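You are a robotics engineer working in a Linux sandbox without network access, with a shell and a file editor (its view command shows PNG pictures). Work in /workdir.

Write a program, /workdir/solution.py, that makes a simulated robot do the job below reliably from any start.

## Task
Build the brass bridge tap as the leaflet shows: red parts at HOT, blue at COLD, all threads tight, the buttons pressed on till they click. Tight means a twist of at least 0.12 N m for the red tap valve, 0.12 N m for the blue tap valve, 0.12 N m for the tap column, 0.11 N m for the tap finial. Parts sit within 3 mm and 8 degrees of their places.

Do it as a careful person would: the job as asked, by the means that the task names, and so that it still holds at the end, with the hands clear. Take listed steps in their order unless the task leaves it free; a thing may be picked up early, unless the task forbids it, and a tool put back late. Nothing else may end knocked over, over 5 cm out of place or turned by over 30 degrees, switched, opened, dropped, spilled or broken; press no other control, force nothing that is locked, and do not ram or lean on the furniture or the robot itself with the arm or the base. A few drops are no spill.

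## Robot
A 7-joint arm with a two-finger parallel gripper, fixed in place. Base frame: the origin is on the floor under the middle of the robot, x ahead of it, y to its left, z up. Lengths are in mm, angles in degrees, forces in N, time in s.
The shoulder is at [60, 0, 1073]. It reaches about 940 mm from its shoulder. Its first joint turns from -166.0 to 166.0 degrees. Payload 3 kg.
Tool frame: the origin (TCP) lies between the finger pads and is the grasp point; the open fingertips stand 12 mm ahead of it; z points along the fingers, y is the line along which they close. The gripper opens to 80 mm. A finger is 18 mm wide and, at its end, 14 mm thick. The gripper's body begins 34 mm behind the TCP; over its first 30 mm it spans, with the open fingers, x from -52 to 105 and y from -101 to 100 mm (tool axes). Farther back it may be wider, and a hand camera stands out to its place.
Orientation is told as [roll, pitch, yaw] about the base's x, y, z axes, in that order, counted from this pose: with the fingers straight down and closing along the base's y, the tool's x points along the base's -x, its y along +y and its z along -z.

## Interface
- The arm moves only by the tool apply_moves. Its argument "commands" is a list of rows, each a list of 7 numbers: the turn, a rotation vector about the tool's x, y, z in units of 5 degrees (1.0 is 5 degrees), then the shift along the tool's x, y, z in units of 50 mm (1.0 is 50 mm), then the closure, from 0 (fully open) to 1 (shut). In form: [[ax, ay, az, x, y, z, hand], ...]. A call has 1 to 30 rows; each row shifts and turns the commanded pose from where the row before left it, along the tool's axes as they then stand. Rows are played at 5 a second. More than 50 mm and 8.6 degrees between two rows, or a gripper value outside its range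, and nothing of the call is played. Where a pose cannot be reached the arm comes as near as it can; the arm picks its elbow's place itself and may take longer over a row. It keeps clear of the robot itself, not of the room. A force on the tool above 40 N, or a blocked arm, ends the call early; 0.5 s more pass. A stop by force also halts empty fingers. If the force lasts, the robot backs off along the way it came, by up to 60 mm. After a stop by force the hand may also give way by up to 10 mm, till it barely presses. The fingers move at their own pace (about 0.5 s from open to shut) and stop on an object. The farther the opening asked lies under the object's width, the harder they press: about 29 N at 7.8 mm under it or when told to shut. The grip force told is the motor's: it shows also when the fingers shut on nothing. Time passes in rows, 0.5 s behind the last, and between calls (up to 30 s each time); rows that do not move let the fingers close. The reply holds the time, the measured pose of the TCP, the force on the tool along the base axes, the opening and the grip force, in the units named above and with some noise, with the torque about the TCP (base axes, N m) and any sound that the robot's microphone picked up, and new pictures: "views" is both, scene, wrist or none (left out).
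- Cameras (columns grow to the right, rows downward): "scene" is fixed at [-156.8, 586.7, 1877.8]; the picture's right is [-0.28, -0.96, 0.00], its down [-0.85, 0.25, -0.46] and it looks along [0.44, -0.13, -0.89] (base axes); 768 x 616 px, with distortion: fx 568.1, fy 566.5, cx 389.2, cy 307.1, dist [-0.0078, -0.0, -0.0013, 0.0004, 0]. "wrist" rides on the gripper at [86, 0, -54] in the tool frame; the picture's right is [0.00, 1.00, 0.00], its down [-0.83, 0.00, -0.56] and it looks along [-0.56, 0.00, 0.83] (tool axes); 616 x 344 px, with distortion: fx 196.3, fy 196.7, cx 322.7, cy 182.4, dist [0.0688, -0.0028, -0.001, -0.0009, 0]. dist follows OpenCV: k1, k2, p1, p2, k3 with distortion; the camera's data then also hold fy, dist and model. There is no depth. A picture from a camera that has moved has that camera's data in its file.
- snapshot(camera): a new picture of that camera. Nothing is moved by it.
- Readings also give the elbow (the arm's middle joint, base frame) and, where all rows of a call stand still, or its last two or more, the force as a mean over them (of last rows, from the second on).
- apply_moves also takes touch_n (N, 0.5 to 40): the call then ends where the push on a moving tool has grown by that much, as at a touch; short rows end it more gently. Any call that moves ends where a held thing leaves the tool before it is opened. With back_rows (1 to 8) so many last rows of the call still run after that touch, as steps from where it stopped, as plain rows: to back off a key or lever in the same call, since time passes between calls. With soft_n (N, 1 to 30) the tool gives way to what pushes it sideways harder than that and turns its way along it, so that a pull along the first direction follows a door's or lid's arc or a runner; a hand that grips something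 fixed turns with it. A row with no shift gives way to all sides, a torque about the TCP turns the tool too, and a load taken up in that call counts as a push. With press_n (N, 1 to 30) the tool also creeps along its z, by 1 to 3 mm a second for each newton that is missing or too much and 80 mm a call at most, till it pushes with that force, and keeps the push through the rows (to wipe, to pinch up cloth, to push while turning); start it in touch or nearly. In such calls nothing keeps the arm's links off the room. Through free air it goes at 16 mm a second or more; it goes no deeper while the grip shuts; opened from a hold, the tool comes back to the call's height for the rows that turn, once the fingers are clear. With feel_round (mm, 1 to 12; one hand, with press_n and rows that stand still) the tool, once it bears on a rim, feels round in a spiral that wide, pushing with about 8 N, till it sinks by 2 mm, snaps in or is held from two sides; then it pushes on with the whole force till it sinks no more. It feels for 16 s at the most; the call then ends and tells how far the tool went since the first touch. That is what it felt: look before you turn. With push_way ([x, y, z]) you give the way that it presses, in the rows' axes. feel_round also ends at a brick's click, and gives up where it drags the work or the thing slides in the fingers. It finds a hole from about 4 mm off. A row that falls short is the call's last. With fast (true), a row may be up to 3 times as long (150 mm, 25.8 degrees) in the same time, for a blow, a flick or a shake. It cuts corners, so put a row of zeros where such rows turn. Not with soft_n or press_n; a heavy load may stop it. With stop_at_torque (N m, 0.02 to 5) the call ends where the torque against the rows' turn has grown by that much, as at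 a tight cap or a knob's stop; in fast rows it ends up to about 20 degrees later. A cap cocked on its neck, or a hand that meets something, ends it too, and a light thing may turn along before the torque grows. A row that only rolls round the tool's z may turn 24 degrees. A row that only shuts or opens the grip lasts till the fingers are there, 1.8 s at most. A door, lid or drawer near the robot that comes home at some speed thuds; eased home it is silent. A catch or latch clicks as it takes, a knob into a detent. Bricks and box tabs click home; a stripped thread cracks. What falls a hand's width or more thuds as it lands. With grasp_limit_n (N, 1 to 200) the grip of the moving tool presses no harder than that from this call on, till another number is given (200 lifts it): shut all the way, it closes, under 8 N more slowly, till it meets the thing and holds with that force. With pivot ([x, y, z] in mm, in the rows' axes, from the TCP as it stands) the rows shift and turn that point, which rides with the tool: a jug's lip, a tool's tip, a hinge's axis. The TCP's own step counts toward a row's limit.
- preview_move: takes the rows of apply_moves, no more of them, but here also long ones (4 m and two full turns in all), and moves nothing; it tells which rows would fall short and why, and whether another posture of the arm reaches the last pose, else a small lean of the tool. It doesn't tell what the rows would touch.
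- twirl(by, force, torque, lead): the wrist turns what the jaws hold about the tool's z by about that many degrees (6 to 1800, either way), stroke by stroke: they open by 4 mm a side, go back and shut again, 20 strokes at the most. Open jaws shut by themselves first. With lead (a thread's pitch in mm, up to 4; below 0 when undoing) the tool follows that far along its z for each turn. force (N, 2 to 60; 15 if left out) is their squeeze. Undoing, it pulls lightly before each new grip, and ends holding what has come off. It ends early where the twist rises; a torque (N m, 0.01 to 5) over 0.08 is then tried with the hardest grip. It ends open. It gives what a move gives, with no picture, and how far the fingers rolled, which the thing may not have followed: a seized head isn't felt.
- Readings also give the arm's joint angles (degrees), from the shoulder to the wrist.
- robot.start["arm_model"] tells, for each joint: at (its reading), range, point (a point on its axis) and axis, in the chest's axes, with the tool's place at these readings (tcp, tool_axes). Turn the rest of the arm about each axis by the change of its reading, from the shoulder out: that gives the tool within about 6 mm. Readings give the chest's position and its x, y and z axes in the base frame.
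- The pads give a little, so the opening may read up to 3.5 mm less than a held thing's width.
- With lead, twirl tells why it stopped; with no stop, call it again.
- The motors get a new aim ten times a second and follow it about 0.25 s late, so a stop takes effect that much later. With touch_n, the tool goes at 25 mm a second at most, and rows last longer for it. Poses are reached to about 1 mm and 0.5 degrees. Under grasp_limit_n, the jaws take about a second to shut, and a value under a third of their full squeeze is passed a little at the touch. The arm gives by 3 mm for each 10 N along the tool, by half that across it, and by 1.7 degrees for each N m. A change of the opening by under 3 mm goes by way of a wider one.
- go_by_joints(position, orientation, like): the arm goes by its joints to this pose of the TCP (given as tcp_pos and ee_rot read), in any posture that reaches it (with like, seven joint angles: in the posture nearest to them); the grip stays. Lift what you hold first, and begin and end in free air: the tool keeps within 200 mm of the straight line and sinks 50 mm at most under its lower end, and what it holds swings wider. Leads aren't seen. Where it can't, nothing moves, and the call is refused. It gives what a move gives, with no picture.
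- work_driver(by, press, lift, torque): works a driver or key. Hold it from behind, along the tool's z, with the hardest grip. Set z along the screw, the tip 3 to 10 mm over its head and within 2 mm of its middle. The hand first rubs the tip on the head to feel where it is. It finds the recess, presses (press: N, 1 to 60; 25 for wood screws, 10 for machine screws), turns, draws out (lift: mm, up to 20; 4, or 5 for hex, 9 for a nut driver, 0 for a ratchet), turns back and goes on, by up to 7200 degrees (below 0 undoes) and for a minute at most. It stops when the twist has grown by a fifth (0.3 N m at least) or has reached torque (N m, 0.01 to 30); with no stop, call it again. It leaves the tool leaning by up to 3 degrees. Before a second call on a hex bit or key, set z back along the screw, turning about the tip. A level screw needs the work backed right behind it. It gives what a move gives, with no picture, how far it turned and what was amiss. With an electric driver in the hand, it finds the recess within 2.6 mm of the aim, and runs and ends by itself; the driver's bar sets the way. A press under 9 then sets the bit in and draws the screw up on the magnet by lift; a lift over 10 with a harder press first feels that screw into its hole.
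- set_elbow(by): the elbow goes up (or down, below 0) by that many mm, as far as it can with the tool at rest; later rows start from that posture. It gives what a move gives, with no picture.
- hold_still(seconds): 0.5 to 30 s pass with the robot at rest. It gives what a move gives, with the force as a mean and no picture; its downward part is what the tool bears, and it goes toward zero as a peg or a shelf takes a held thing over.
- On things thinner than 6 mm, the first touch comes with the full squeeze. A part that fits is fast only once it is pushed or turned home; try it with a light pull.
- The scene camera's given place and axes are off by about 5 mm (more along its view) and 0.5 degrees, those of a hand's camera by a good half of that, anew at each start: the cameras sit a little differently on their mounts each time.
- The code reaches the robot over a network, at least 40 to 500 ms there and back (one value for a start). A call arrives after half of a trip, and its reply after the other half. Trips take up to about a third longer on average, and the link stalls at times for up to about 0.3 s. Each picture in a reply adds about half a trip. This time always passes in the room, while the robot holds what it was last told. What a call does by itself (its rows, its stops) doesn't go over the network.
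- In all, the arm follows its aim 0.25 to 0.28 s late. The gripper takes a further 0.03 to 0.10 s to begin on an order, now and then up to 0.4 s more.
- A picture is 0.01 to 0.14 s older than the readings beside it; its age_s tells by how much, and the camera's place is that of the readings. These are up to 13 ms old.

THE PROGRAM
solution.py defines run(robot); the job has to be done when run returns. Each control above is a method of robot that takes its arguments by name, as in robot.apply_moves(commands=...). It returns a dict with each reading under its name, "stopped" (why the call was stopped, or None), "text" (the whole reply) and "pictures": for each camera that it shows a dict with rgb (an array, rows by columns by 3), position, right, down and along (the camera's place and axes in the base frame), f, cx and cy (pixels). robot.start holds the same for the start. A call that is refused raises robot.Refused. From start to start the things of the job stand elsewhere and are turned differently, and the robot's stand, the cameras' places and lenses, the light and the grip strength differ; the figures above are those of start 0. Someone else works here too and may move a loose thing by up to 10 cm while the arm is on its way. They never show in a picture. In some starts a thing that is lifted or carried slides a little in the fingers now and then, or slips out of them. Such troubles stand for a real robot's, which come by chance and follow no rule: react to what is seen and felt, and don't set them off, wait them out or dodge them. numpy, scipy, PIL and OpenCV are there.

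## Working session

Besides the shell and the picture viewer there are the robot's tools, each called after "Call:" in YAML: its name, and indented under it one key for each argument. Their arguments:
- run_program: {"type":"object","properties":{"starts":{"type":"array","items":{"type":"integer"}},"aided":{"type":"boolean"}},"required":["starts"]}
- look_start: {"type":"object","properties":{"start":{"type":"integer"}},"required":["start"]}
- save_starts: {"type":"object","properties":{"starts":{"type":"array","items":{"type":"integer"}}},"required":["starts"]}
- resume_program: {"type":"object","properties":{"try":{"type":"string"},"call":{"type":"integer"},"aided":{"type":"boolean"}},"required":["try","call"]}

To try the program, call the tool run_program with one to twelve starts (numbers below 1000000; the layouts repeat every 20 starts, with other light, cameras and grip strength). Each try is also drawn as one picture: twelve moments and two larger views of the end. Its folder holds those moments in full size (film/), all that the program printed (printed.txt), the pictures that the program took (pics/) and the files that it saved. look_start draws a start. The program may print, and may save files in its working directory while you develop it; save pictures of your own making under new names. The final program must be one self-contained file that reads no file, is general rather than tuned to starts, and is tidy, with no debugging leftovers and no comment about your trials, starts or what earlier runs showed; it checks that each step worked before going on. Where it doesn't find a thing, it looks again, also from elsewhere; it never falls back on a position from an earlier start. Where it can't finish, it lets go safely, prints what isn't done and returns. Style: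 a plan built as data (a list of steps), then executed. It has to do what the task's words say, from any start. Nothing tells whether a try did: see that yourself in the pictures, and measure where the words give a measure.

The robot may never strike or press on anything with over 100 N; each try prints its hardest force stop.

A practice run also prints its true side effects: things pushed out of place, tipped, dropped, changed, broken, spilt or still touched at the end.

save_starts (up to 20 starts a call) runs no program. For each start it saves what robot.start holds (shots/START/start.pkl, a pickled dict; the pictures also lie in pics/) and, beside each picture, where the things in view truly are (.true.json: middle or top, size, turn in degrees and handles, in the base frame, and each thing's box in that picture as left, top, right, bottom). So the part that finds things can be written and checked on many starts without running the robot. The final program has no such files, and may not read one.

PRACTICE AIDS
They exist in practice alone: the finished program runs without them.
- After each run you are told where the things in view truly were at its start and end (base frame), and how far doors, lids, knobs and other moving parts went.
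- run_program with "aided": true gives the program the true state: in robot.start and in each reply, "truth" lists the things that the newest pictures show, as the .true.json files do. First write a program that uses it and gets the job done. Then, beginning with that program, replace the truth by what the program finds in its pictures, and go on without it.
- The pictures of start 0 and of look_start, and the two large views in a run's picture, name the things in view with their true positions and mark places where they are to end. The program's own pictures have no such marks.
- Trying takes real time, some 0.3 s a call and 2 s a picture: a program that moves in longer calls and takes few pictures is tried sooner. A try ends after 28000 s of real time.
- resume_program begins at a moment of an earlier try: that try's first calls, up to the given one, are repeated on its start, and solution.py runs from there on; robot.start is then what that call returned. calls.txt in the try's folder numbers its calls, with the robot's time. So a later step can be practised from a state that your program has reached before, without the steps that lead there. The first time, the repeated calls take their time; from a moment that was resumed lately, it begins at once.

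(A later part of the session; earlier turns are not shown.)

Call:
run_program:
  starts: [55,51,65]
  aided: true

```text
start 55: the program ran to its end; ended at 1459 s after 672 calls; force stops 0; side effects: none; picture: runs/019_start55/film.png
truly, at the start (base frame, mm): bridge tap body middle [375.0, 474.0, 949.0], turned -45.0 degrees; valve seat middle [163.0, 559.0, 928.0], turned -42.0 degrees; valve cover middle [542.0, 401.0, 923.0], turned -62.0 degrees; cross handle middle [523.0, 493.0, 912.0], turned -106.0 degrees; valve seat middle [76.0, 700.0, 910.0], turned -136.0 degrees; valve cover middle [350.0, 364.0, 917.0], turned 88.0 degrees; cross handle middle [480.0, 200.0, 924.0], turned -69.0 degrees; spout seal middle [533.0, 120.0, 920.0], turned -2.0 degrees; swan spout middle [695.0, 319.0, 929.0], turned 56.0 degrees; spout seal middle [714.0, 123.0, 908.0], turned 40.0 degrees; red tap valve middle [297.0, 653.0, 933.0], turned 122.0 degrees; red tap button middle [109.0, 708.0, 912.0], turned -35.0 degrees; blue tap valve middle [389.0, 623.0, 933.0], turned 102.0 degrees; blue tap button middle [140.0, 608.0, 930.0], turned 70.0 degrees; tap column middle [230.0, 826.0, 968.0], turned 48.0 degrees; tap finial middle [261.0, 438.0, 921.0], turned 30.0 degrees
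truly, at the end (base frame, mm): bridge tap body middle [375.0, 474.0, 949.0], turned -45.0 degrees; valve seat middle [163.0, 559.0, 928.0], turned -42.0 degrees; valve cover middle [542.0, 401.0, 923.0], turned -62.0 degrees; cross handle middle [523.0, 493.0, 912.0], turned -106.0 degrees; valve cover middle [350.0, 364.0, 917.0], turned 88.0 degrees; cross handle middle [480.0, 200.0, 924.0], turned -69.0 degrees; spout seal middle [375.0, 474.0, 1100.0], turned 95.0 degrees; swan spout middle [322.0, 430.0, 1093.0], turned -51.0 degrees; spout seal middle [375.0, 474.0, 1054.0], turned 72.0 degrees; red tap valve middle [315.0, 534.0, 1015.0], turned -103.0 degrees; red tap button middle [109.0, 708.0, 912.0], turned -35.0 degrees; blue tap valve middle [389.0, 623.0, 933.0], turned 102.0 degrees; blue tap button middle [140.0, 608.0, 930.0], turned 70.0 degrees; tap column middle [375.0, 474.0, 1050.0], turned 82.0 degrees; tap finial middle [375.0, 474.0, 1122.0], turned -72.0 degrees; leaflet middle [578.0, 662.0, 1037.0], turned -45.0 degrees
The tap is built.

start 51: the program ran to its end; ended at 1184 s after 608 calls; force stops 0; side effects: none; picture: runs/019_start51/film.png
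truly, at the start (base frame, mm): bridge tap body middle [647.0, -358.0, 949.0], turned -131.0 degrees; valve seat middle [842.0, -183.0, 928.0], turned 167.0 degrees; valve cover middle [377.0, -357.0, 917.0], turned 79.0 degrees; cross handle middle [280.0, -509.0, 919.0], turned 3.0 degrees; valve seat middle [762.0, -370.0, 910.0], turned -139.0 degrees; valve cover middle [512.0, -322.0, 917.0], turned -24.0 degrees; cross handle middle [300.0, -627.0, 912.0], turned -28.0 degrees; spout seal middle [603.0, -562.0, 908.0], turned -141.0 degrees; swan spout middle [514.0, -572.0, 935.0], turned -141.0 degrees; spout seal middle [448.0, -463.0, 920.0], turned 105.0 degrees; red tap valve middle [648.0, -194.0, 933.0], turned 125.0 degrees; red tap button middle [714.0, -130.0, 930.0], turned 49.0 degrees; blue tap valve middle [942.0, -10.0, 933.0], turned -150.0 degrees; blue tap button middle [735.0, -22.0, 912.0], turned 74.0 degrees; tap column middle [550.0, -268.0, 968.0], turned 43.0 degrees; tap finial middle [896.0, -192.0, 921.0], turned -105.0 degrees
truly, at the end (base frame, mm): bridge tap body middle [646.0, -357.0, 949.0], turned -131.0 degrees; valve seat middle [842.0, -183.0, 928.0], turned 167.0 degrees; valve cover middle [377.0, -357.0, 917.0], turned 79.0 degrees; cross handle middle [280.0, -509.0, 919.0], turned 3.0 degrees; valve cover middle [512.0, -322.0, 917.0], turned -24.0 degrees; cross handle middle [300.0, -627.0, 912.0], turned -28.0 degrees; spout seal middle [646.0, -358.0, 1054.0], turned -91.0 degrees; swan spout middle [595.0, -311.0, 1093.0], turned -132.0 degrees; spout seal middle [647.0, -358.0, 1100.0], turned 154.0 degrees; red tap valve middle [702.0, -293.0, 1015.0], turned 111.0 degrees; red tap button middle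 [714.0, -130.0, 930.0], turned 49.0 degrees; blue tap valve middle [942.0, -10.0, 933.0], turned -150.0 degrees; blue tap button middle [735.0, -22.0, 912.0], turned 74.0 degrees; tap column middle [646.0, -357.0, 1050.0], turned 52.0 degrees; tap finial middle [646.0, -357.0, 1122.0], turned -176.0 degrees; leaflet middle [842.0, -520.0, 1037.0], turned -137.0 degrees
The tap is built.

start 65: the program ran to its end; ended at 1381 s after 642 calls; force stops 0; side effects: none; picture: runs/019_start65/film.png
truly, at the start (base frame, mm): bridge tap body middle [584.0, 184.0, 949.0], turned -39.0 degrees; valve seat middle [239.0, 322.0, 910.0], turned -53.0 degrees; valve cover middle [511.0, -33.0, 917.0], turned -134.0 degrees; cross handle middle [708.0, -18.0, 924.0], turned -126.0 degrees; valve seat middle [412.0, 346.0, 928.0], turned 70.0 degrees; valve cover middle [793.0, -263.0, 917.0], turned 34.0 degrees; cross handle middle [705.0, -228.0, 916.0], turned 56.0 degrees; spout seal middle [392.0, 82.0, 908.0], turned 156.0 degrees; swan spout middle [823.0, 34.0, 929.0], turned 27.0 degrees; spout seal middle [786.0, -171.0, 920.0], turned -124.0 degrees; red tap valve middle [442.0, 121.0, 933.0], turned 125.0 degrees; red tap button middle [450.0, 289.0, 914.0], turned -134.0 degrees; blue tap valve middle [395.0, 496.0, 933.0], turned -169.0 degrees; blue tap button middle [316.0, 298.0, 930.0], turned 78.0 degrees; tap column middle [354.0, 180.0, 968.0], turned -5.0 degrees; tap finial middle [200.0, 351.0, 921.0], turned -114.0 degrees
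truly, at the end (base frame, mm): bridge tap body middle [583.0, 184.0, 949.0], turned -39.0 degrees; valve seat middle [239.0, 322.0, 910.0], turned -53.0 degrees; valve cover middle [511.0, -33.0, 917.0], turned -134.0 degrees; cross handle middle [708.0, -18.0, 924.0], turned -126.0 degrees; valve cover middle [793.0, -263.0, 917.0], turned 34.0 degrees; cross handle middle [705.0, -228.0, 916.0], turned 56.0 degrees; spout seal middle [583.0, 184.0, 1100.0], turned 171.0 degrees; swan spout middle [544.0, 128.0, 1093.0], turned -35.0 degrees; spout seal middle [583.0, 184.0, 1054.0], turned -18.0 degrees; red tap valve middle [517.0, 237.0, 1015.0], turned 113.0 degrees; red tap button middle [450.0, 289.0, 914.0], turned -134.0 degrees; blue tap valve middle [395.0, 496.0, 933.0], turned -169.0 degrees; blue tap button middle [316.0, 298.0, 930.0], turned 78.0 degrees; tap column middle [583.0, 184.0, 1050.0], turned 64.0 degrees; tap finial middle [583.0, 184.0, 1122.0], turned -68.0 degrees; leaflet middle [658.0, 382.0, 1037.0], turned -43.0 degrees
The tap is built.
```

```bash
cd /workdir && for s in 55 51 65; do echo == $s; grep -E "PROBE|twirl|PRINT|heard" runs/019_start$s/trace.txt | sed "s/mean force: \[[^]]*\]//; s/ r=\[[^]]*\]//; s/ p=.*g=[0-9.]*//; s/, 1[0-9][0-9][0-9])/)/g; s/# PROBE //; s/the twist at the wrist rose to the torque asked for/TIGHT/; s/'//g; s/stopped in row//; s/the torque.*//" | cut -c1-150; done
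```

```text
== 55
82 twirl by=1800 force=18 torqu=0.2 lead=2.0 t=249.9  fingers rolled: 1040.0 strokes: 7
83 twirl by=1800 force=18 torqu=0.2 lead=2.0 t=270.1  fingers rolled: 22.0 strokes: 2 stopped: TIGHT
red valve after twirl {valve: (-102)}
red valve X=0.06 way=-1 t0=-0.04 turned=-0.4 t1=-0.02 t2=-0.01 {valve: (-102)}  3: 
red valve X=0.09 way=-1 t0=-0.03 turned=-0.4 t1=-0.07 t2=-0.03 {valve: (-102)}  3: 
red valve X=0.12 way=-1 t0=-0.02 turned=-0.2 t1=-0.01 t2=-0.02 {valve: (-102)}  3: 
red valve X=0.15 way=-1 t0=-0.01 turned=-0.4 t1=-0.09 t2=-0.09 {valve: (-103)}  3: 
red valve X=0.18 way=-1 t0=-0.02 turned=-0.3 t1=-0.07 t2=-0.12 {valve: (-103)}  4: 
red valve X=0.21 way=-1 t0=-0.01 turned=-0.9 t1=0.03 t2=0.02 {valve: (-104)}  3: 
red valve X=0.25 way=-1 t0=-0.01 turned=-1.9 t1=0.02 t2=0.04 {valve: (-105)}  6: 
red valve X=0.06 way=1 t0=0.01 turned=0.4 t1=0.04 t2=0.04 {valve: (-105)}  3: 
red valve X=0.09 way=1 t0=0.00 turned=0.4 t1=0.09 t2=0.10 {valve: (-105)}  3: 
red valve X=0.12 way=1 t0=-0.01 turned=0.4 t1=0.08 t2=0.09 {valve: (-105)}  3: 
red valve X=0.15 way=1 t0=0.00 turned=0.4 t1=0.09 t2=0.06 {valve: (-104)}  3: 
red valve X=0.18 way=1 t0=0.01 turned=0.7 t1=0.07 t2=0.02 {valve: (-104)}  4: 
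red valve X=0.21 way=1 t0=0.01 turned=0.7 t1=-0.03 t2=-0.06 {valve: (-103)}  4: 
red valve X=0.06 way=1 t0=0.01 turned=0.1 t1=0.01 t2=-0.01 {valve: (-103)}  3: 
red valve X=0.06 way=1 t0=0.00 turned=0.1 t1=0.00 t2=-0.03 {valve: (-103)}  2: 
red valve X=0.06 way=1 t0=0.00 turned=0.1 t1=-0.02 t2=-0.03 {valve: (-103)}  2: 
red valve X=0.06 way=1 t0=-0.01 turned=0.1 t1=-0.02 t2=-0.01 {valve: (-103)}  2: 
289 twirl by=1800 force=33 torqu=0.2 lead=2.0 t=600.9  fingers rolled: 1030.0 strokes: 7
290 twirl by=1800 force=33 torqu=0.2 lead=2.0 t=637.6  fingers rolled: 286.0 strokes: 4 stopped: TIGHT
column after twirl {column: (84)}
column X=0.06 way=-1 t0=-0.02 turned=-0.3 t1=-0.06 t2=-0.05 {column: (84)}  3: 
column X=0.09 way=-1 t0=-0.02 turned=-0.5 t1=-0.08 t2=-0.08 {column: (84)}  3: 
column X=0.12 way=-1 t0=0.01 turned=-0.6 t1=0.00 t2=-0.02 {column: (84)}  4: 
column X=0.15 way=-1 t0=-0.02 turned=-7.2 t1=0.01 t2=0.03 {column: (84)}  17: 
column X=0.18 way=-1 t0=0.01 turned=-1.1 t1=0.02 t2=0.01 {column: (84)}  4: 
column X=0.21 way=-1 t0=0.02 turned=-11.9 t1=0.11 t2=0.03 {column: (84)} 
column X=0.21 way=-1 t0=0.00 turned=-11.6 t1=0.20 t2=0.13 {column: (84)} 
column X=0.21 way=-1 t0=0.02 turned=-11.7 t1=0.06 t2=0.02 {column: (84)} 
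column X=0.21 way=-1 t0=-0.04 turned=-11.5 t1=0.16 t2=0.12 {column: (84)} 
495 twirl by=1800 force=16 torqu=0.2 lead=1.0 t=1087.2  fingers rolled: 1100.0 strokes: 7
496 twirl by=1800 force=16 torqu=0.2 lead=1.0 t=1147.3  fingers rolled: 900.0 strokes: 6
497 twirl by=1800 force=16 torqu=0.2 lead=1.0 t=1212.6  fingers rolled: 900.0 strokes: 6
498 twirl by=1800 force=16 torqu=0.17 lead=1.0 t=1244.8  fingers rolled: 80.0 strokes: 4 stopped: TIGHT
finial after twirl {spout: (-53), column: (82), finial: (-74)}
finial X=0.06 way=-1 t0=0.06 turned=-0.1 t1=-0.01 t2=0.01 {spout: (-53), column: (81), finial: (-75)}  3: 
finial X=0.09 way=-1 t0=0.04 turned=-0.2 t1=-0.02 t2=-0.01 {spout: (-53), column: (81), finial: (-75)}  3: 
finial X=0.12 way=-1 t0=0.01 turned=-0.3 t1=-0.03 t2=-0.01 {spout: (-54), column: (80), finial: (-76)}  3: 
finial X=0.15 way=-1 t0=0.06 turned=-0.8 t1=0.00 t2=0.06 {spout: (-54), column: (80), finial: (-76)}  3: 
finial X=0.18 way=-1 t0=0.04 turned=-0.6 t1=-0.05 t2=0.03 {spout: (-54), column: (80), finial: (-77)}  4: 
finial X=0.21 way=-1 t0=0.04 turned=-1.4 t1=-0.01 t2=0.06 {spout: (-55), column: (80), finial: (-77)}  4: 
finial X=0.25 way=-1 t0=0.02 turned=-1.9 t1=-0.03 t2=-0.00 {spout: (-55), column: (80), finial: (-78)}  6: 
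finial X=0.06 way=1 t0=0.05 turned=0.5 t1=0.07 t2=0.07 {spout: (-55), column: (80), finial: (-78)}  3: 
finial X=0.09 way=1 t0=0.03 turned=0.5 t1=0.02 t2=0.05 {spout: (-55), column: (80), finial: (-78)}  4: 
finial X=0.12 way=1 t0=0.04 turned=0.8 t1=0.14 t2=0.04 {spout: (-55), column: (80), finial: (-78)}  4: 
finial X=0.15 way=1 t0=0.05 turned=0.7 t1=0.03 t2=0.03 {spout: (-55), column: (80), finial: (-78)}  3: 
finial X=0.18 way=1 t0=0.02 turned=0.9 t1=0.02 t2=-0.01 {spout: (-55), column: (80), finial: (-78)}  4: 
finial X=0.21 way=1 t0=-0.02 turned=5.8 t1=-0.09 t2=-0.03 {spout: (-51), column: (82), finial: (-72)} 
finial X=0.06 way=1 t0=-0.02 turned=0.2 t1=0.01 t2=-0.01 {spout: (-51), column: (82), finial: (-72)}  3: 
finial X=0.06 way=1 t0=-0.02 turned=0.1 t1=-0.01 t2=-0.01 {spout: (-51), column: (82), finial: (-72)}  3: 
finial X=0.06 way=1 t0=-0.02 turned=0.1 t1=0.03 t2=0.01 {spout: (-51), column: (82), finial: (-72)}  3: 
finial X=0.06 way=1 t0=0.00 turned=0.1 t1=-0.01 t2=-0.03 {spout: (-51), column: (82), finial: (-72)}  3: 
# PRINT The tap is built.
== 51
67 twirl by=1800 force=18 torqu=0.2 lead=2.0 t=230.0  fingers rolled: 1053.0 strokes: 8 stopped: TIGHT
red valve after twirl {valve: (109)}
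red valve X=0.06 way=-1 t0=0.06 turned=0.1 t1=0.09 t2=0.10 {valve: (109)}  3: 
red valve X=0.09 way=-1 t0=0.05 turned=0.1 t1=0.08 t2=0.05 {valve: (109)}  2: 
red valve X=0.12 way=-1 t0=0.06 turned=0.0 t1=0.05 t2=0.04 {valve: (109)}  2: 
red valve X=0.15 way=-1 t0=0.02 turned=0.0 t1=0.03 t2=0.01 {valve: (109)}  3: 
red valve X=0.18 way=-1 t0=0.02 turned=0.0 t1=0.02 t2=0.02 {valve: (109)}  3: 
red valve X=0.21 way=-1 t0=0.02 turned=-0.1 t1=0.01 t2=0.06 {valve: (109)}  3: 
red valve X=0.25 way=-1 t0=0.01 turned=-0.2 t1=0.01 t2=0.04 {valve: (109)}  3: 
red valve X=0.06 way=1 t0=0.03 turned=0.5 t1=0.06 t2=0.03 {valve: (109)}  3: 
red valve X=0.09 way=1 t0=0.02 turned=0.3 t1=0.00 t2=-0.00 {valve: (109)}  3: 
red valve X=0.12 way=1 t0=0.00 turned=0.2 t1=-0.02 t2=-0.01 {valve: (109)}  3: 
red valve X=0.15 way=1 t0=0.02 turned=0.4 t1=0.12 t2=0.10 {valve: (110)}  3: 
red valve X=0.18 way=1 t0=-0.01 turned=0.6 t1=0.01 t2=0.03 {valve: (110)}  4: 
red valve X=0.21 way=1 t0=-0.01 turned=0.8 t1=0.00 t2=0.00 {valve: (111)}  4: 
red valve X=0.06 way=1 t0=-0.01 turned=0.1 t1=0.00 t2=-0.01 {valve: (111)}  3: 
red valve X=0.06 way=1 t0=0.02 turned=0.1 t1=-0.03 t2=0.00 {valve: (111)}  2: 
red valve X=0.06 way=1 t0=-0.01 turned=0.1 t1=0.01 t2=-0.02 {valve: (111)}  3: 
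red valve X=0.06 way=1 t0=0.00 turned=0.1 t1=0.00 t2=-0.03 {valve: (111)}  3: 
259 twirl by=1800 force=33 torqu=0.2 lead=2.0 t=513.2  fingers rolled: 1040.0 strokes: 7
260 twirl by=1800 force=33 torqu=0.2 lead=2.0 t=533.9  fingers rolled: 31.0 strokes: 2 stopped: TIGHT
column after twirl {column: (51)}
column X=0.06 way=-1 t0=0.00 turned=-0.1 t1=0.03 t2=0.01 {column: (51)}  3: 
column X=0.09 way=-1 t0=0.02 turned=-0.2 t1=-0.06 t2=-0.01 {column: (51)}  3: 
column X=0.12 way=-1 t0=0.05 turned=-0.3 t1=-0.13 t2=-0.04 {column: (51)}  3: 
column X=0.15 way=-1 t0=-0.00 turned=-0.2 t1=-0.03 t2=-0.03 {column: (51)}  3: 
column X=0.18 way=-1 t0=0.00 turned=-0.2 t1=-0.08 t2=-0.01 {column: (51)}  3: 
column X=0.21 way=-1 t0=0.02 turned=-0.5 t1=-0.08 t2=-0.03 {column: (51)}  3: 
column X=0.25 way=-1 t0=0.02 turned=-11.6 t1=0.11 t2=0.07 {column: (51)} 
column X=0.25 way=-1 t0=-0.01 turned=-8.4 t1=-0.07 t2=-0.02 {column: (51)}  19: 
432 twirl by=1800 force=16 torqu=0.2 lead=1.0 t=867.5  fingers rolled: 1130.0 strokes: 7
433 twirl by=1800 force=16 torqu=0.2 lead=1.0 t=929.3  fingers rolled: 900.0 strokes: 6
434 twirl by=1800 force=16 torqu=0.2 lead=1.0 t=989.0  fingers rolled: 414.0 strokes: 6 stopped: TIGHT
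finial after twirl {spout: (-133), column: (51), finial: (-177)}
finial X=0.06 way=-1 t0=0.01 turned=-0.1 t1=-0.01 t2=-0.01 {spout: (-133), column: (51), finial: (-177)}  2: 
finial X=0.09 way=-1 t0=0.00 turned=-0.1 t1=-0.01 t2=-0.00 {spout: (-133), column: (51), finial: (-177)}  3: 
finial X=0.12 way=-1 t0=-0.02 turned=-0.4 t1=-0.09 t2=-0.03 {spout: (-134), column: (51), finial: (-177)}  3: 
finial X=0.15 way=-1 t0=0.01 turned=-0.1 t1=-0.02 t2=0.02 {spout: (-134), column: (51), finial: (-177)}  3: 
finial X=0.18 way=-1 t0=0.03 turned=-0.1 t1=0.00 t2=-0.00 {spout: (-134), column: (51), finial: (-178)}  3: 
finial X=0.21 way=-1 t0=0.00 turned=-0.5 t1=-0.07 t2=-0.04 {spout: (-134), column: (51), finial: (-178)}  3: 
finial X=0.25 way=-1 t0=0.01 turned=-0.7 t1=-0.01 t2=-0.03 {spout: (-134), column: (51), finial: (-178)}  4: 
finial X=0.06 way=1 t0=0.03 turned=0.2 t1=0.08 t2=0.05 {spout: (-134), column: (51), finial: (-178)}  2: 
finial X=0.09 way=1 t0=0.01 turned=0.4 t1=0.03 t2=0.03 {spout: (-134), column: (51), finial: (-178)}  3: 
finial X=0.12 way=1 t0=-0.02 turned=0.5 t1=0.15 t2=0.08 {spout: (-134), column: (51), finial: (-178)}  3: 
finial X=0.15 way=1 t0=-0.00 turned=0.4 t1=0.09 t2=0.07 {spout: (-134), column: (51), finial: (-178)}  3: 
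finial X=0.18 way=1 t0=-0.01 turned=0.7 t1=0.15 t2=0.08 {spout: (-133), column: (51), finial: (-177)}  4: 
finial X=0.21 way=1 t0=-0.00 turned=0.8 t1=-0.02 t2=0.01 {spout: (-133), column: (52), finial: (-177)}  4: 
finial X=0.06 way=1 t0=-0.01 turned=0.1 t1=-0.01 t2=0.01 {spout: (-133), column: (52), finial: (-177)}  3: 
finial X=0.06 way=1 t0=0.01 turned=0.1 t1=0.01 t2=0.01 {spout: (-133), column: (52), finial: (-176)}  3: 
finial X=0.06 way=1 t0=0.01 turned=0.2 t1=0.02 t2=0.00 {spout: (-133), column: (52), finial: (-176)}  3: 
finial X=0.06 way=1 t0=-0.01 turned=0.1 t1=0.02 t2=0.05 {spout: (-132), column: (52), finial: (-176)}  2: 
# PRINT The tap is built.
== 65
77 twirl by=1800 force=18 torqu=0.2 lead=2.0 t=267.5  fingers rolled: 1062.0 strokes: 8 stopped: TIGHT
red valve after twirl {valve: (110)}
red valve X=0.06 way=-1 t0=0.01 turned=0.0 t1=0.03 t2=0.05 {valve: (110)}  3: 
red valve X=0.09 way=-1 t0=0.00 turned=0.0 t1=0.03 t2=0.06 {valve: (110)}  2: 
red valve X=0.12 way=-1 t0=0.05 turned=0.0 t1=0.05 t2=0.08 {valve: (110)}  2: 
red valve X=0.15 way=-1 t0=0.04 turned=0.0 t1=0.04 t2=0.04 {valve: (110)}  2: 
red valve X=0.18 way=-1 t0=0.01 turned=-0.1 t1=0.01 t2=0.02 {valve: (110)}  2: 
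red valve X=0.21 way=-1 t0=0.03 turned=-0.2 t1=0.04 t2=0.05 {valve: (110)}  3: 
red valve X=0.25 way=-1 t0=0.04 turned=-0.2 t1=0.01 t2=0.04 {valve: (110)}  3: 
red valve X=0.06 way=1 t0=0.01 turned=0.5 t1=0.14 t2=0.06 {valve: (110)}  3: 
red valve X=0.09 way=1 t0=0.02 turned=0.2 t1=0.02 t2=0.02 {valve: (110)}  3: 
red valve X=0.12 way=1 t0=0.01 turned=0.1 t1=0.00 t2=0.02 {valve: (111)}  3: 
red valve X=0.15 way=1 t0=-0.01 turned=0.3 t1=0.12 t2=0.05 {valve: (111)}  3: 
red valve X=0.18 way=1 t0=0.02 turned=0.7 t1=0.14 t2=0.10 {valve: (112)}  4: 
red valve X=0.21 way=1 t0=0.03 turned=0.7 t1=0.02 t2=0.03 {valve: (112)}  4: 
red valve X=0.06 way=1 t0=0.01 turned=0.1 t1=-0.04 t2=0.02 {valve: (112)}  3: 
red valve X=0.06 way=1 t0=0.02 turned=0.1 t1=-0.04 t2=-0.01 {valve: (112)}  3: 
red valve X=0.06 way=1 t0=0.00 turned=0.1 t1=-0.05 t2=-0.01 {valve: (113)}  3: 
red valve X=0.06 way=1 t0=-0.02 turned=0.1 t1=-0.02 t2=0.00 {valve: (113)}  3: 
269 twirl by=1800 force=33 torqu=0.2 lead=2.0 t=588.9  fingers rolled: 1030.0 strokes: 7
270 twirl by=1800 force=33 torqu=0.2 lead=2.0 t=611.9  fingers rolled: 45.0 strokes: 2 stopped: TIGHT
column after twirl {column: (68)}
column X=0.06 way=-1 t0=0.02 turned=-0.1 t1=-0.01 t2=-0.01 {column: (68)}  2: 
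column X=0.09 way=-1 t0=0.02 turned=-0.1 t1=0.00 t2=-0.01 {column: (68)}  2: 
column X=0.12 way=-1 t0=0.04 turned=-0.3 t1=-0.12 t2=-0.04 {column: (68)}  3: 
column X=0.15 way=-1 t0=0.02 turned=-0.3 t1=-0.14 t2=-0.01 {column: (67)}  3: 
column X=0.18 way=-1 t0=0.01 turned=-0.7 t1=0.06 t2=0.04 {column: (66)}  3: 
column X=0.21 way=-1 t0=0.03 turned=-4.6 t1=0.01 t2=0.00 {column: (62)}  12: 
column X=0.25 way=-1 t0=0.05 turned=-0.3 t1=-0.03 t2=0.01 {column: (62)}  3: 
466 twirl by=1800 force=16 torqu=0.2 lead=1.0 t=1043.7  fingers rolled: 1030.0 strokes: 7
467 twirl by=1800 force=16 torqu=0.2 lead=1.0 t=1105.9  fingers rolled: 890.0 strokes: 6
468 twirl by=1800 force=16 torqu=0.2 lead=1.0 t=1154.2  fingers rolled: 314.0 strokes: 6 stopped: TIGHT
finial after twirl {spout: (-37), column: (62), finial: (-68)}
finial X=0.06 way=-1 t0=0.08 turned=-0.1 t1=0.00 t2=0.03 {spout: (-37), column: (62), finial: (-68)}  3: 
finial X=0.09 way=-1 t0=0.04 turned=-0.1 t1=0.01 t2=0.03 {spout: (-37), column: (62), finial: (-68)}  3: 
finial X=0.12 way=-1 t0=0.03 turned=-0.3 t1=-0.07 t2=-0.02 {spout: (-37), column: (62), finial: (-69)}  2: 
finial X=0.15 way=-1 t0=0.04 turned=-0.3 t1=-0.06 t2=-0.00 {spout: (-37), column: (62), finial: (-69)}  3: 
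finial X=0.18 way=-1 t0=0.00 turned=-0.4 t1=-0.05 t2=-0.03 {spout: (-37), column: (62), finial: (-69)}  3: 
finial X=0.21 way=-1 t0=0.02 turned=-0.5 t1=-0.06 t2=0.01 {spout: (-37), column: (62), finial: (-70)}  4: 
finial X=0.25 way=-1 t0=0.02 turned=-0.5 t1=-0.05 t2=-0.03 {spout: (-38), column: (62), finial: (-70)}  4: 
finial X=0.06 way=1 t0=0.01 turned=0.2 t1=0.06 t2=0.05 {spout: (-37), column: (62), finial: (-70)}  3: 
finial X=0.09 way=1 t0=0.07 turned=0.4 t1=0.13 t2=0.07 {spout: (-37), column: (62), finial: (-70)}  3: 
finial X=0.12 way=1 t0=0.05 turned=0.4 t1=0.14 t2=0.06 {spout: (-37), column: (62), finial: (-70)}  3: 
finial X=0.15 way=1 t0=0.05 turned=0.2 t1=0.03 t2=0.03 {spout: (-37), column: (63), finial: (-70)}  3: 
finial X=0.18 way=1 t0=0.04 turned=0.7 t1=0.07 t2=0.10 {spout: (-36), column: (63), finial: (-70)}  4: 
finial X=0.21 way=1 t0=0.04 turned=0.9 t1=0.02 t2=0.03 {spout: (-35), column: (64), finial: (-69)}  3: 
finial X=0.06 way=1 t0=0.02 turned=0.1 t1=0.04 t2=0.05 {spout: (-35), column: (64), finial: (-69)}  3: 
finial X=0.06 way=1 t0=0.02 turned=0.2 t1=0.03 t2=0.05 {spout: (-35), column: (64), finial: (-69)}  3: 
finial X=0.06 way=1 t0=0.02 turned=0.2 t1=0.00 t2=0.02 {spout: (-35), column: (64), finial: (-68)}  3: 
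finial X=0.06 way=1 t0=0.02 turned=0.1 t1=0.01 t2=0.03 {spout: (-35), column: (64), finial: (-68)}  3: 
# PRINT The tap is built.
```

```bash
cd /workdir; ls; wc -l src/*; cat src/k_job.py
```

```text
dev
pics
runs
shots
solution.py
src
src_015
src_016
start0
tmp
    15 src/a_head.py
   273 src/b_geometry.py
   212 src/c_parts.py
   178 src/d_vision.py
   339 src/e_fit.py
   202 src/f_world.py
   179 src/g_arm.py
   335 src/h_plan.py
   232 src/i_hand.py
   101 src/j_survey.py
   399 src/k_job.py
  2465 total
# ---------------------------------------------------------------- the job

TWISTS = (0.2, 0.2, 0.2, 0.17, 0.15, 0.15)
LEAST_TWIST = 0.145
STROKE = 140
HOT, MIDDLE, COLD = -POST_SPACING, 0.0, POST_SPACING


@dataclass(eq=False)
class Step:
    """A part and its post, with the heights of its foot over the table.

    The part first meets the tap at entry and stays on by itself below safe. The hand takes it down
    to release, and it ends at home. It is screwed in if it has a lead, and has a yaw if that matters.
    """
    kind: Kind
    post: float
    entry: float
    safe: float
    release: float
    home: float
    lead: float = 0.0
    yaw: float = None
    clicks: bool = False

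    def __str__(self):
        place = {HOT: "HOT", MIDDLE: "the middle post", COLD: "COLD"}[self.post]
        return f"{self.kind.name} at {place}"

    @property
    def falls(self):
        """Whether the part goes the last of its way by its weight."""
        return self.release > self.home and not self.lead

    def pose(self, body, height, spin=0.0):
        return body.pose @ Pose((self.post, 0, height), rot_z((self.yaw or 0) + spin))

    def spin_of(self, body, pose):
        """How far a part is turned about the post, and the nearest turn with which it is right."""
        spin = pose.yaw - body.pose.yaw - (self.yaw or 0)
        return spin, spin if self.yaw is None else spin - wrap(spin, self.kind.period)


PLAN = [
    Step(SEAT, HOT, entry=90, safe=88, release=86, home=68),
    Step(SEAT, COLD, entry=90, safe=88, release=86, home=68),
    Step(RED_VALVE, HOT, entry=90, safe=89.3, release=88, home=82.3, lead=2.0),
    Step(BLUE_VALVE, COLD, entry=90, safe=89.3, release=88, home=82.3, lead=2.0),
    Step(COVER, HOT, entry=140, safe=110, release=90, home=90),
    Step(COVER, COLD, entry=140, safe=110, release=90, home=90),
    Step(HANDLE, HOT, entry=140, safe=128, release=117, home=117, yaw=0),
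    Step(HANDLE, COLD, entry=140, safe=128, release=117, home=117, yaw=0),
    Step(RED_BUTTON, HOT, entry=140, safe=136.5, release=133, home=133, clicks=True),
    Step(BLUE_BUTTON, COLD, entry=140, safe=136.5, release=133, home=133, clicks=True),
    Step(COLUMN, MIDDLE, entry=90, safe=89.3, release=88, home=82.3, lead=2.0),
    Step(SEAL, MIDDLE, entry=210, safe=203, release=168, home=145.3),
    Step(SPOUT, MIDDLE, entry=210, safe=170, release=154, home=154, yaw=-90),
    Step(SEAL, MIDDLE, entry=210, safe=203, release=190.4, home=190.4),
    Step(FINIAL, MIDDLE, entry=210, safe=209.3, release=208, home=200, lead=1.0),
]


class Builder:
    """Carries out the steps of a plan one by one."""

    def __init__(self, hand, plan):
        self.hand, self.arm, self.world, self.planner = hand, hand.arm, hand.world, hand.planner
        self.plan = plan
        self.placed = {}
        self.begun, self.fast, self.done = set(), set(), set()
        self.shifts = Counter()

    def build(self):
        for step in self.plan:
            self.carry_out(step)
        for _ in range(2):
            disturbed = self.disturbed()
            if not disturbed:
                return
            for step in disturbed:
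                self.carry_out(step)

    def carry_out(self, step):
        """Works at a step till a look at its post shows that it is done."""
        for _ in range(10):
            try:
                if self.hand.held:
                    self.hand.put_down(self.coming())
                if step in self.begun and self.examine(step):
                    return
                if self.hand.lost_at is not None:
                    self.hand.look_about(self.hand.lost_at)
                if step in self.placed:
                    self.retake(step)
                else:
                    self.make_room(step)
                    self.fetch(step)
                    self.insert(step)
                self.fasten(step)
                if self.confirm(step, [self.withdraw(step)]):
                    return
            except Setback as setback:
                print(f"{step}: {setback}")
        raise Impasse(f"the {step} does not come right")

    # Getting hold of a part

    def coming(self, until=None):
        """The parts that the plan will add before a step, or in all, in their places."""
        steps = self.plan[:self.plan.index(until)] if until else self.plan
        return [Thing(step.kind, step.pose(self.world.body, step.home)) for step in steps if step not in self.placed]

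    def in_the_way(self, thing, step):
        """Whether the hand would hit a loose part while it works at a post."""
        palm = step.pose(self.world.body, step.home).to_world(step.kind.held_at) + 28 * UP
        offsets = thing.surface - palm
        near = np.linalg.norm(offsets[:, :2], axis=1) < HAND_REACH + 10
        return thing.kind is not step.kind and np.any(near & (offsets[:, 2] > 0))

    def gets_shut_in(self, thing):
        """Whether the growing tap would keep the hand from a loose part."""
        coming = self.coming([step for step in self.plan if step.kind is thing.kind][-1])
        if not coming or not thing.near(self.world.body.centre, 250):
            return False
        grasp = self.planner.fitting_grasp(thing, self.arm.pose, self.planner.relief(self.world.loose, coming))
        return not grasp

    def make_room(self, step):
        for _ in range(6):
            awkward = [thing for thing in self.world.loose if self.shifts[thing.kind] < 3 * thing.kind.count
                       and (self.in_the_way(thing, step) or self.gets_shut_in(thing))]
            if not awkward:
                return
            self.shifts[awkward[0].kind] += 1
            thing = self.hand.inspect(awkward[0])
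            if thing:
                self.shift(thing)

    def fitting_grasp(self, thing):
        return self.planner.fitting_grasp(thing, self.arm.pose, self.planner.relief([thing]), either_way=False)

    def fetch(self, step):
        """Takes a part in the grasp for fitting it, first setting it down better if need be."""
        for _ in range(6):
            options = [(thing, self.fitting_grasp(thing)) for thing in self.hand.search(step.kind)]
            costs = [(grasp.cost if grasp else 20) - 20 * thing.clarity for thing, grasp in options]
            thing, grasp = cheapest_first(options, costs)[0]
            thing = self.hand.inspect(thing, grasp and thing.pose @ grasp.tool)
            if thing:
                grasp = self.fitting_grasp(thing)
                if grasp:
                    return self.hand.pick(thing, grasp)
                self.shift(thing)
        raise Setback(f"the {step.kind.name} cannot be got hold of")

    def shift(self, thing, blocked=()):
        """Sets an inspected part down on a free spot, or else a neighbour that keeps the hand from it."""
        hand, planner = self.hand, self.planner

        def grasp_without(neighbours):
            return planner.moving_grasp(thing, self.arm.pose, planner.relief([thing, *neighbours]))
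        grasp = grasp_without([])
        if grasp and grasp.slide is not None:
            return hand.slide(thing, grasp)
        if grasp:
            hand.pick(thing, grasp)
            return hand.put_down(self.coming(), blocked)
        blockers = [other for other in self.world.loose if other is not thing and other not in blocked
                    and other.near(thing.centre, HAND_REACH + 2 * thing.shape.radius)]
        if len(blocked) > 1 or not grasp_without(blockers):
            raise Setback(f"there is no way to grasp the {thing.kind.name}")
        for other in sorted(blockers, key=lambda other: -np.linalg.norm(other.centre - thing.centre)):
            if grasp_without([rest for rest in blockers if rest is not other]):
                blockers.remove(other)
        blocker = hand.inspect(blockers[0])
        if blocker:
            self.shift(blocker, [*blocked, thing])

    # Bringing it onto its post

    def tool_for(self, step, height, spin):
        return step.pose(self.world.body, height, spin) @ self.hand.held.pose.inverse()

    def foot_height(self):
        return (self.arm.pose @ self.hand.held.pose).p[2] - self.world.floor

    def choose_spin(self, step):
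        """The held part's turn on its post that suits the arm, keeps the hand clear and is right if it can be."""
        planner, relief = self.planner, self.planner.relief()
        spins = np.arange(0, 360, 15)
        spins = spins[relief.clearance([self.tool_for(step, step.release, spin) for spin in spins], HAND_POINTS, 5) > 0]
        costs = planner.efforts(self.arm.pose, [self.tool_for(step, step.entry, spin) for spin in spins])
        if step.yaw is not None:
            costs += np.abs(wrap(spins, step.kind.period))

        def poses(spin):
            stroke = [self.tool_for(step, step.release, spin - angle) for angle in range(0, STROKE + 1, 35)]
            return [self.tool_for(step, step.entry + 22, spin), *stroke[:None if step.lead else 1]]
        spin = planner.first_reachable(cheapest_first(spins, costs), poses, relief)
        if spin is None:
            raise Setback("the arm cannot bring it to its post like this")
        return spin

    def aim(self, step):
        """Holds the part just over its post, by a fresh look at both; gives its spin."""
        hand, arm = self.hand, self.arm
        tap_found = False
        for _ in range(4):
            spin = self.choose_spin(step)
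            hover = self.tool_for(step, step.entry + 22, spin)
            hand.travel(hover, rest=1)
            view = arm.look()
            hand.measure_held(view)
            if not self.world.track_tap([view], [Thing(step.kind, arm.pose @ hand.held.pose)]) and not tap_found:
                hand.find_tap()
                tap_found = True
                continue
            better = self.tool_for(step, step.entry + 22, spin)
            if np.linalg.norm(better.p - hover.p) < 6 and better.angle_to(hover) < 6:
                over = self.tool_for(step, step.entry + 4, spin)
                hand.check(arm.go(over, pace=6, touch_n=4))
                arm.settle(over)
                return spin
        raise Setback("it cannot be lined up with its post")

    def lower(self, step, spin, feel=True):
        """Takes the held part down its post; tells whether it may then be let go."""
        hand, arm = self.hand, self.arm
        unhindered = arm.go(self.tool_for(step, step.release - (1 if step.falls else 5), spin), pace=2.5, touch_n=5)
        hand.check()
        if unhindered:
            return step.falls
        if self.foot_height() > step.release + 1.3 and (feel or self.foot_height() < step.entry - 4):
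            arm.play([], rest=10, press_n=5, feel_round=3, push_way=(-arm.pose.R[2]).round(3).tolist())
            hand.check()
            if step.lead and "it sank" in arm.stopped:
                return self.foot_height() < step.entry + 1
        return self.foot_height() < step.safe

    def insert(self, step):
        self.begun.add(step)
        self.arm.heard.clear()
        for attempt in range(3):
            if self.lower(step, self.aim(step), feel=attempt > 0):
                return self.note(step, step.pose(self.world.body, step.home))
            self.hand.check(self.arm.go(self.arm.pose.moved((step.entry + 8 - self.foot_height()) * UP), pace=4))
        raise Setback("it does not go onto its post")

    def retake(self, step):
        """Grips a part that sits wrong on its post, and turns and pushes it home."""
        hand, arm, part = self.hand, self.arm, self.placed[step]
        stack = [self.placed[other] for other in self.plan[self.plan.index(step):]
                 if other.post == step.post and other in self.placed]
        spin, right = step.spin_of(self.world.body, part.pose)
        relief = self.planner.relief(stack)
        for share in (1, 0.5, 0.25):
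            spins = np.linspace(spin, spin + share * (right - spin), int(abs(right - spin) / 5) + 2)
            places = [step.pose(self.world.body, step.release, angle) for angle in spins]
            grasp = self.planner.fitting_grasp(part, arm.pose, relief, places=places)
            if grasp:
                break
        else:
            raise Setback("it cannot be gripped on its post")
        hand.close_on(part, grasp)
        try:
            if step.lead and step in self.fast:
                self.fast.remove(step)
                arm.call("twirl", by=-720, force=30, torque=2 * max(TWISTS), lead=-step.lead)
                raise Setback("it was tight before it was home")
            arm.go(*[self.tool_for(step, self.foot_height(), angle) for angle in spins], pace=3, touch_n=7)
            arm.heard.clear()
            self.lower(step, spins[-1])
        except Setback:
            hand.let_go()
            raise

    # Making it fast

    def fasten(self, step):
        """Screws the held part in or presses it on, if it needs that, and opens the fingers."""
        arm = self.arm
        self.hand.held = None
        if step.lead:
            return self.tighten(step)
        for force in (8, 18) if step.clicks else ():
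            if "snap" not in arm.heard:
                arm.play([], rest=12, press_n=force)
        if "snap" in arm.heard:
            self.fast.add(step)
        arm.grip(arm.opening + 9)

    def tighten(self, step):
        """Screws a part home, with all the twist that the pads can give it before they slip."""
        arm = self.arm
        for twist in TWISTS:
            arm.call("twirl", by=1800, force=round(400 / step.kind.grips[0].width), torque=twist, lead=step.lead)
            arm.width = arm.opening
            slipped_at = re.search(r"at about (\d+\.\d+)", arm.stopped)
            if "rose to the torque" in arm.stopped or slipped_at and float(slipped_at[1]) > LEAST_TWIST:
                return self.fast.add(step)
        raise Setback("it does not get tight")

    def withdraw(self, step):
        """Draws the fingers off a part, rises from its post and takes a look."""
        free = self.arm.pose.moved(-28 * self.arm.pose.axis)
        rise = max(step.entry + 50 - (free.p[2] - self.world.floor), 2)
        self.hand.check(self.arm.go(free, free.moved(rise * UP), pace=14, rest=1))
        return self.arm.look()

    # Checking

    def note(self, step, pose):
        """Keeps in mind where a step's part sits on the tap, or with no pose that it is not there."""
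        if step in self.placed:
            self.world.tap.remove(self.placed.pop(step))
        if pose is not None:
            self.placed[step] = Thing(step.kind, pose)
            self.world.tap.append(self.placed[step])

    def gauge(self, step, views):
        """The pose in which the views show a step's part on its post, or None."""
        world, kind = self.world, step.kind
        others = [thing for thing in world.tap if thing is not self.placed.get(step)]
        spins = [0] if step.yaw is None else range(0, kind.period, 6)
        poses = [step.pose(world.body, height, spin) for height in np.arange(step.home, step.entry + 3, 3.5)
                 for spin in spins]
        world.explain(views, [])
        score, pose = find_on_post(kind, poses, views, others, step.yaw is not None)
        stands_out = kind in (SPOUT, SEAT, SEAL, *BUTTONS)
        if score > (0.6 if stands_out else 0.8) - 0.15 * (step in self.placed):
            return pose
        in_bore = kind is SEAT and shows_in_bore(poses[0].at(kind.shape.high[2]), views, world.body)
        return poses[0] if in_bore else None

    def is_right(self, step, pose):
        spin, right = step.spin_of(self.world.body, pose)
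        low_enough = pose.p[2] - self.world.floor < (step.release if step.falls else step.home) + 2.3
        fast_enough = step in self.fast or not (step.lead or step.clicks)
        return low_enough and fast_enough and abs(spin - right) < 4 and pose.tilt < 6

    def confirm(self, step, views, final=False):
        """Whether the views show a step as done. Only final ones may tell that its part is gone."""
        pose = self.gauge(step, views) if self.world.track_tap(views) or final else None
        if pose is not None or final:
            self.note(step, pose)
        self.done.discard(step)
        if pose is not None and self.is_right(step, pose):
            self.done.add(step)
        return step in self.done

    def examine(self, step):
        """Looks closely at a post from two sides; tells whether the step is done."""
        hand, world = self.hand, self.world
        for attempt in range(2):
            place = step.pose(world.body, max(step.home, RIM_HEIGHT)).to_world(step.kind.shape.centre)
            views = hand.look_round(place, 125 + 1.2 * step.kind.shape.radius)
            if attempt or world.track_tap(views):
                break
            hand.find_tap()
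        if not self.confirm(step, views, final=True) and step not in self.placed:
            self.begun.discard(step)
            self.fast.discard(step)
            hand.lost_at = place if hand.lost_at is None else hand.lost_at
        return step in self.done

    def disturbed(self):
        """Takes a last look at the parts that can turn or come off; gives the steps that need work."""
        views = self.hand.look_round(self.world.body.pose.at(160), 260)
        topmost = {step.post: step for step in self.plan}.values()
        return [step for step in self.plan
                if (step.yaw is not None or step in topmost) and not self.confirm(step, views)]

    def stand_clear(self):
        """Sets down what is still held and takes the hand up out of the way."""
        hand, arm = self.hand, self.arm
        try:
            if hand.held:
                hand.put_down([])
        except Setback:
            arm.go(arm.pose.moved((self.world.floor - arm.pose.p[2]) * UP), pace=4, touch_n=3)
            hand.let_go()
        arm.go(arm.pose.moved(max(self.world.floor + FREE_AIR - arm.pose.p[2], 0) * UP), pace=20)


def run(robot):
    arm = Arm(robot)
    hand = first_look(arm)
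    if hand is None:
        print("Not done: the tap body was not found, so no part is fitted.")
        return
    builder = Builder(hand, PLAN)
    try:
        builder.build()
    except (Setback, Impasse) as trouble:
        print(f"Giving up: {trouble}")
    finally:
        builder.stand_clear()
        undone = [str(step) for step in PLAN if step not in builder.done]
        print("Not done: " + ", ".join(undone) if undone else "The tap is built.")
```

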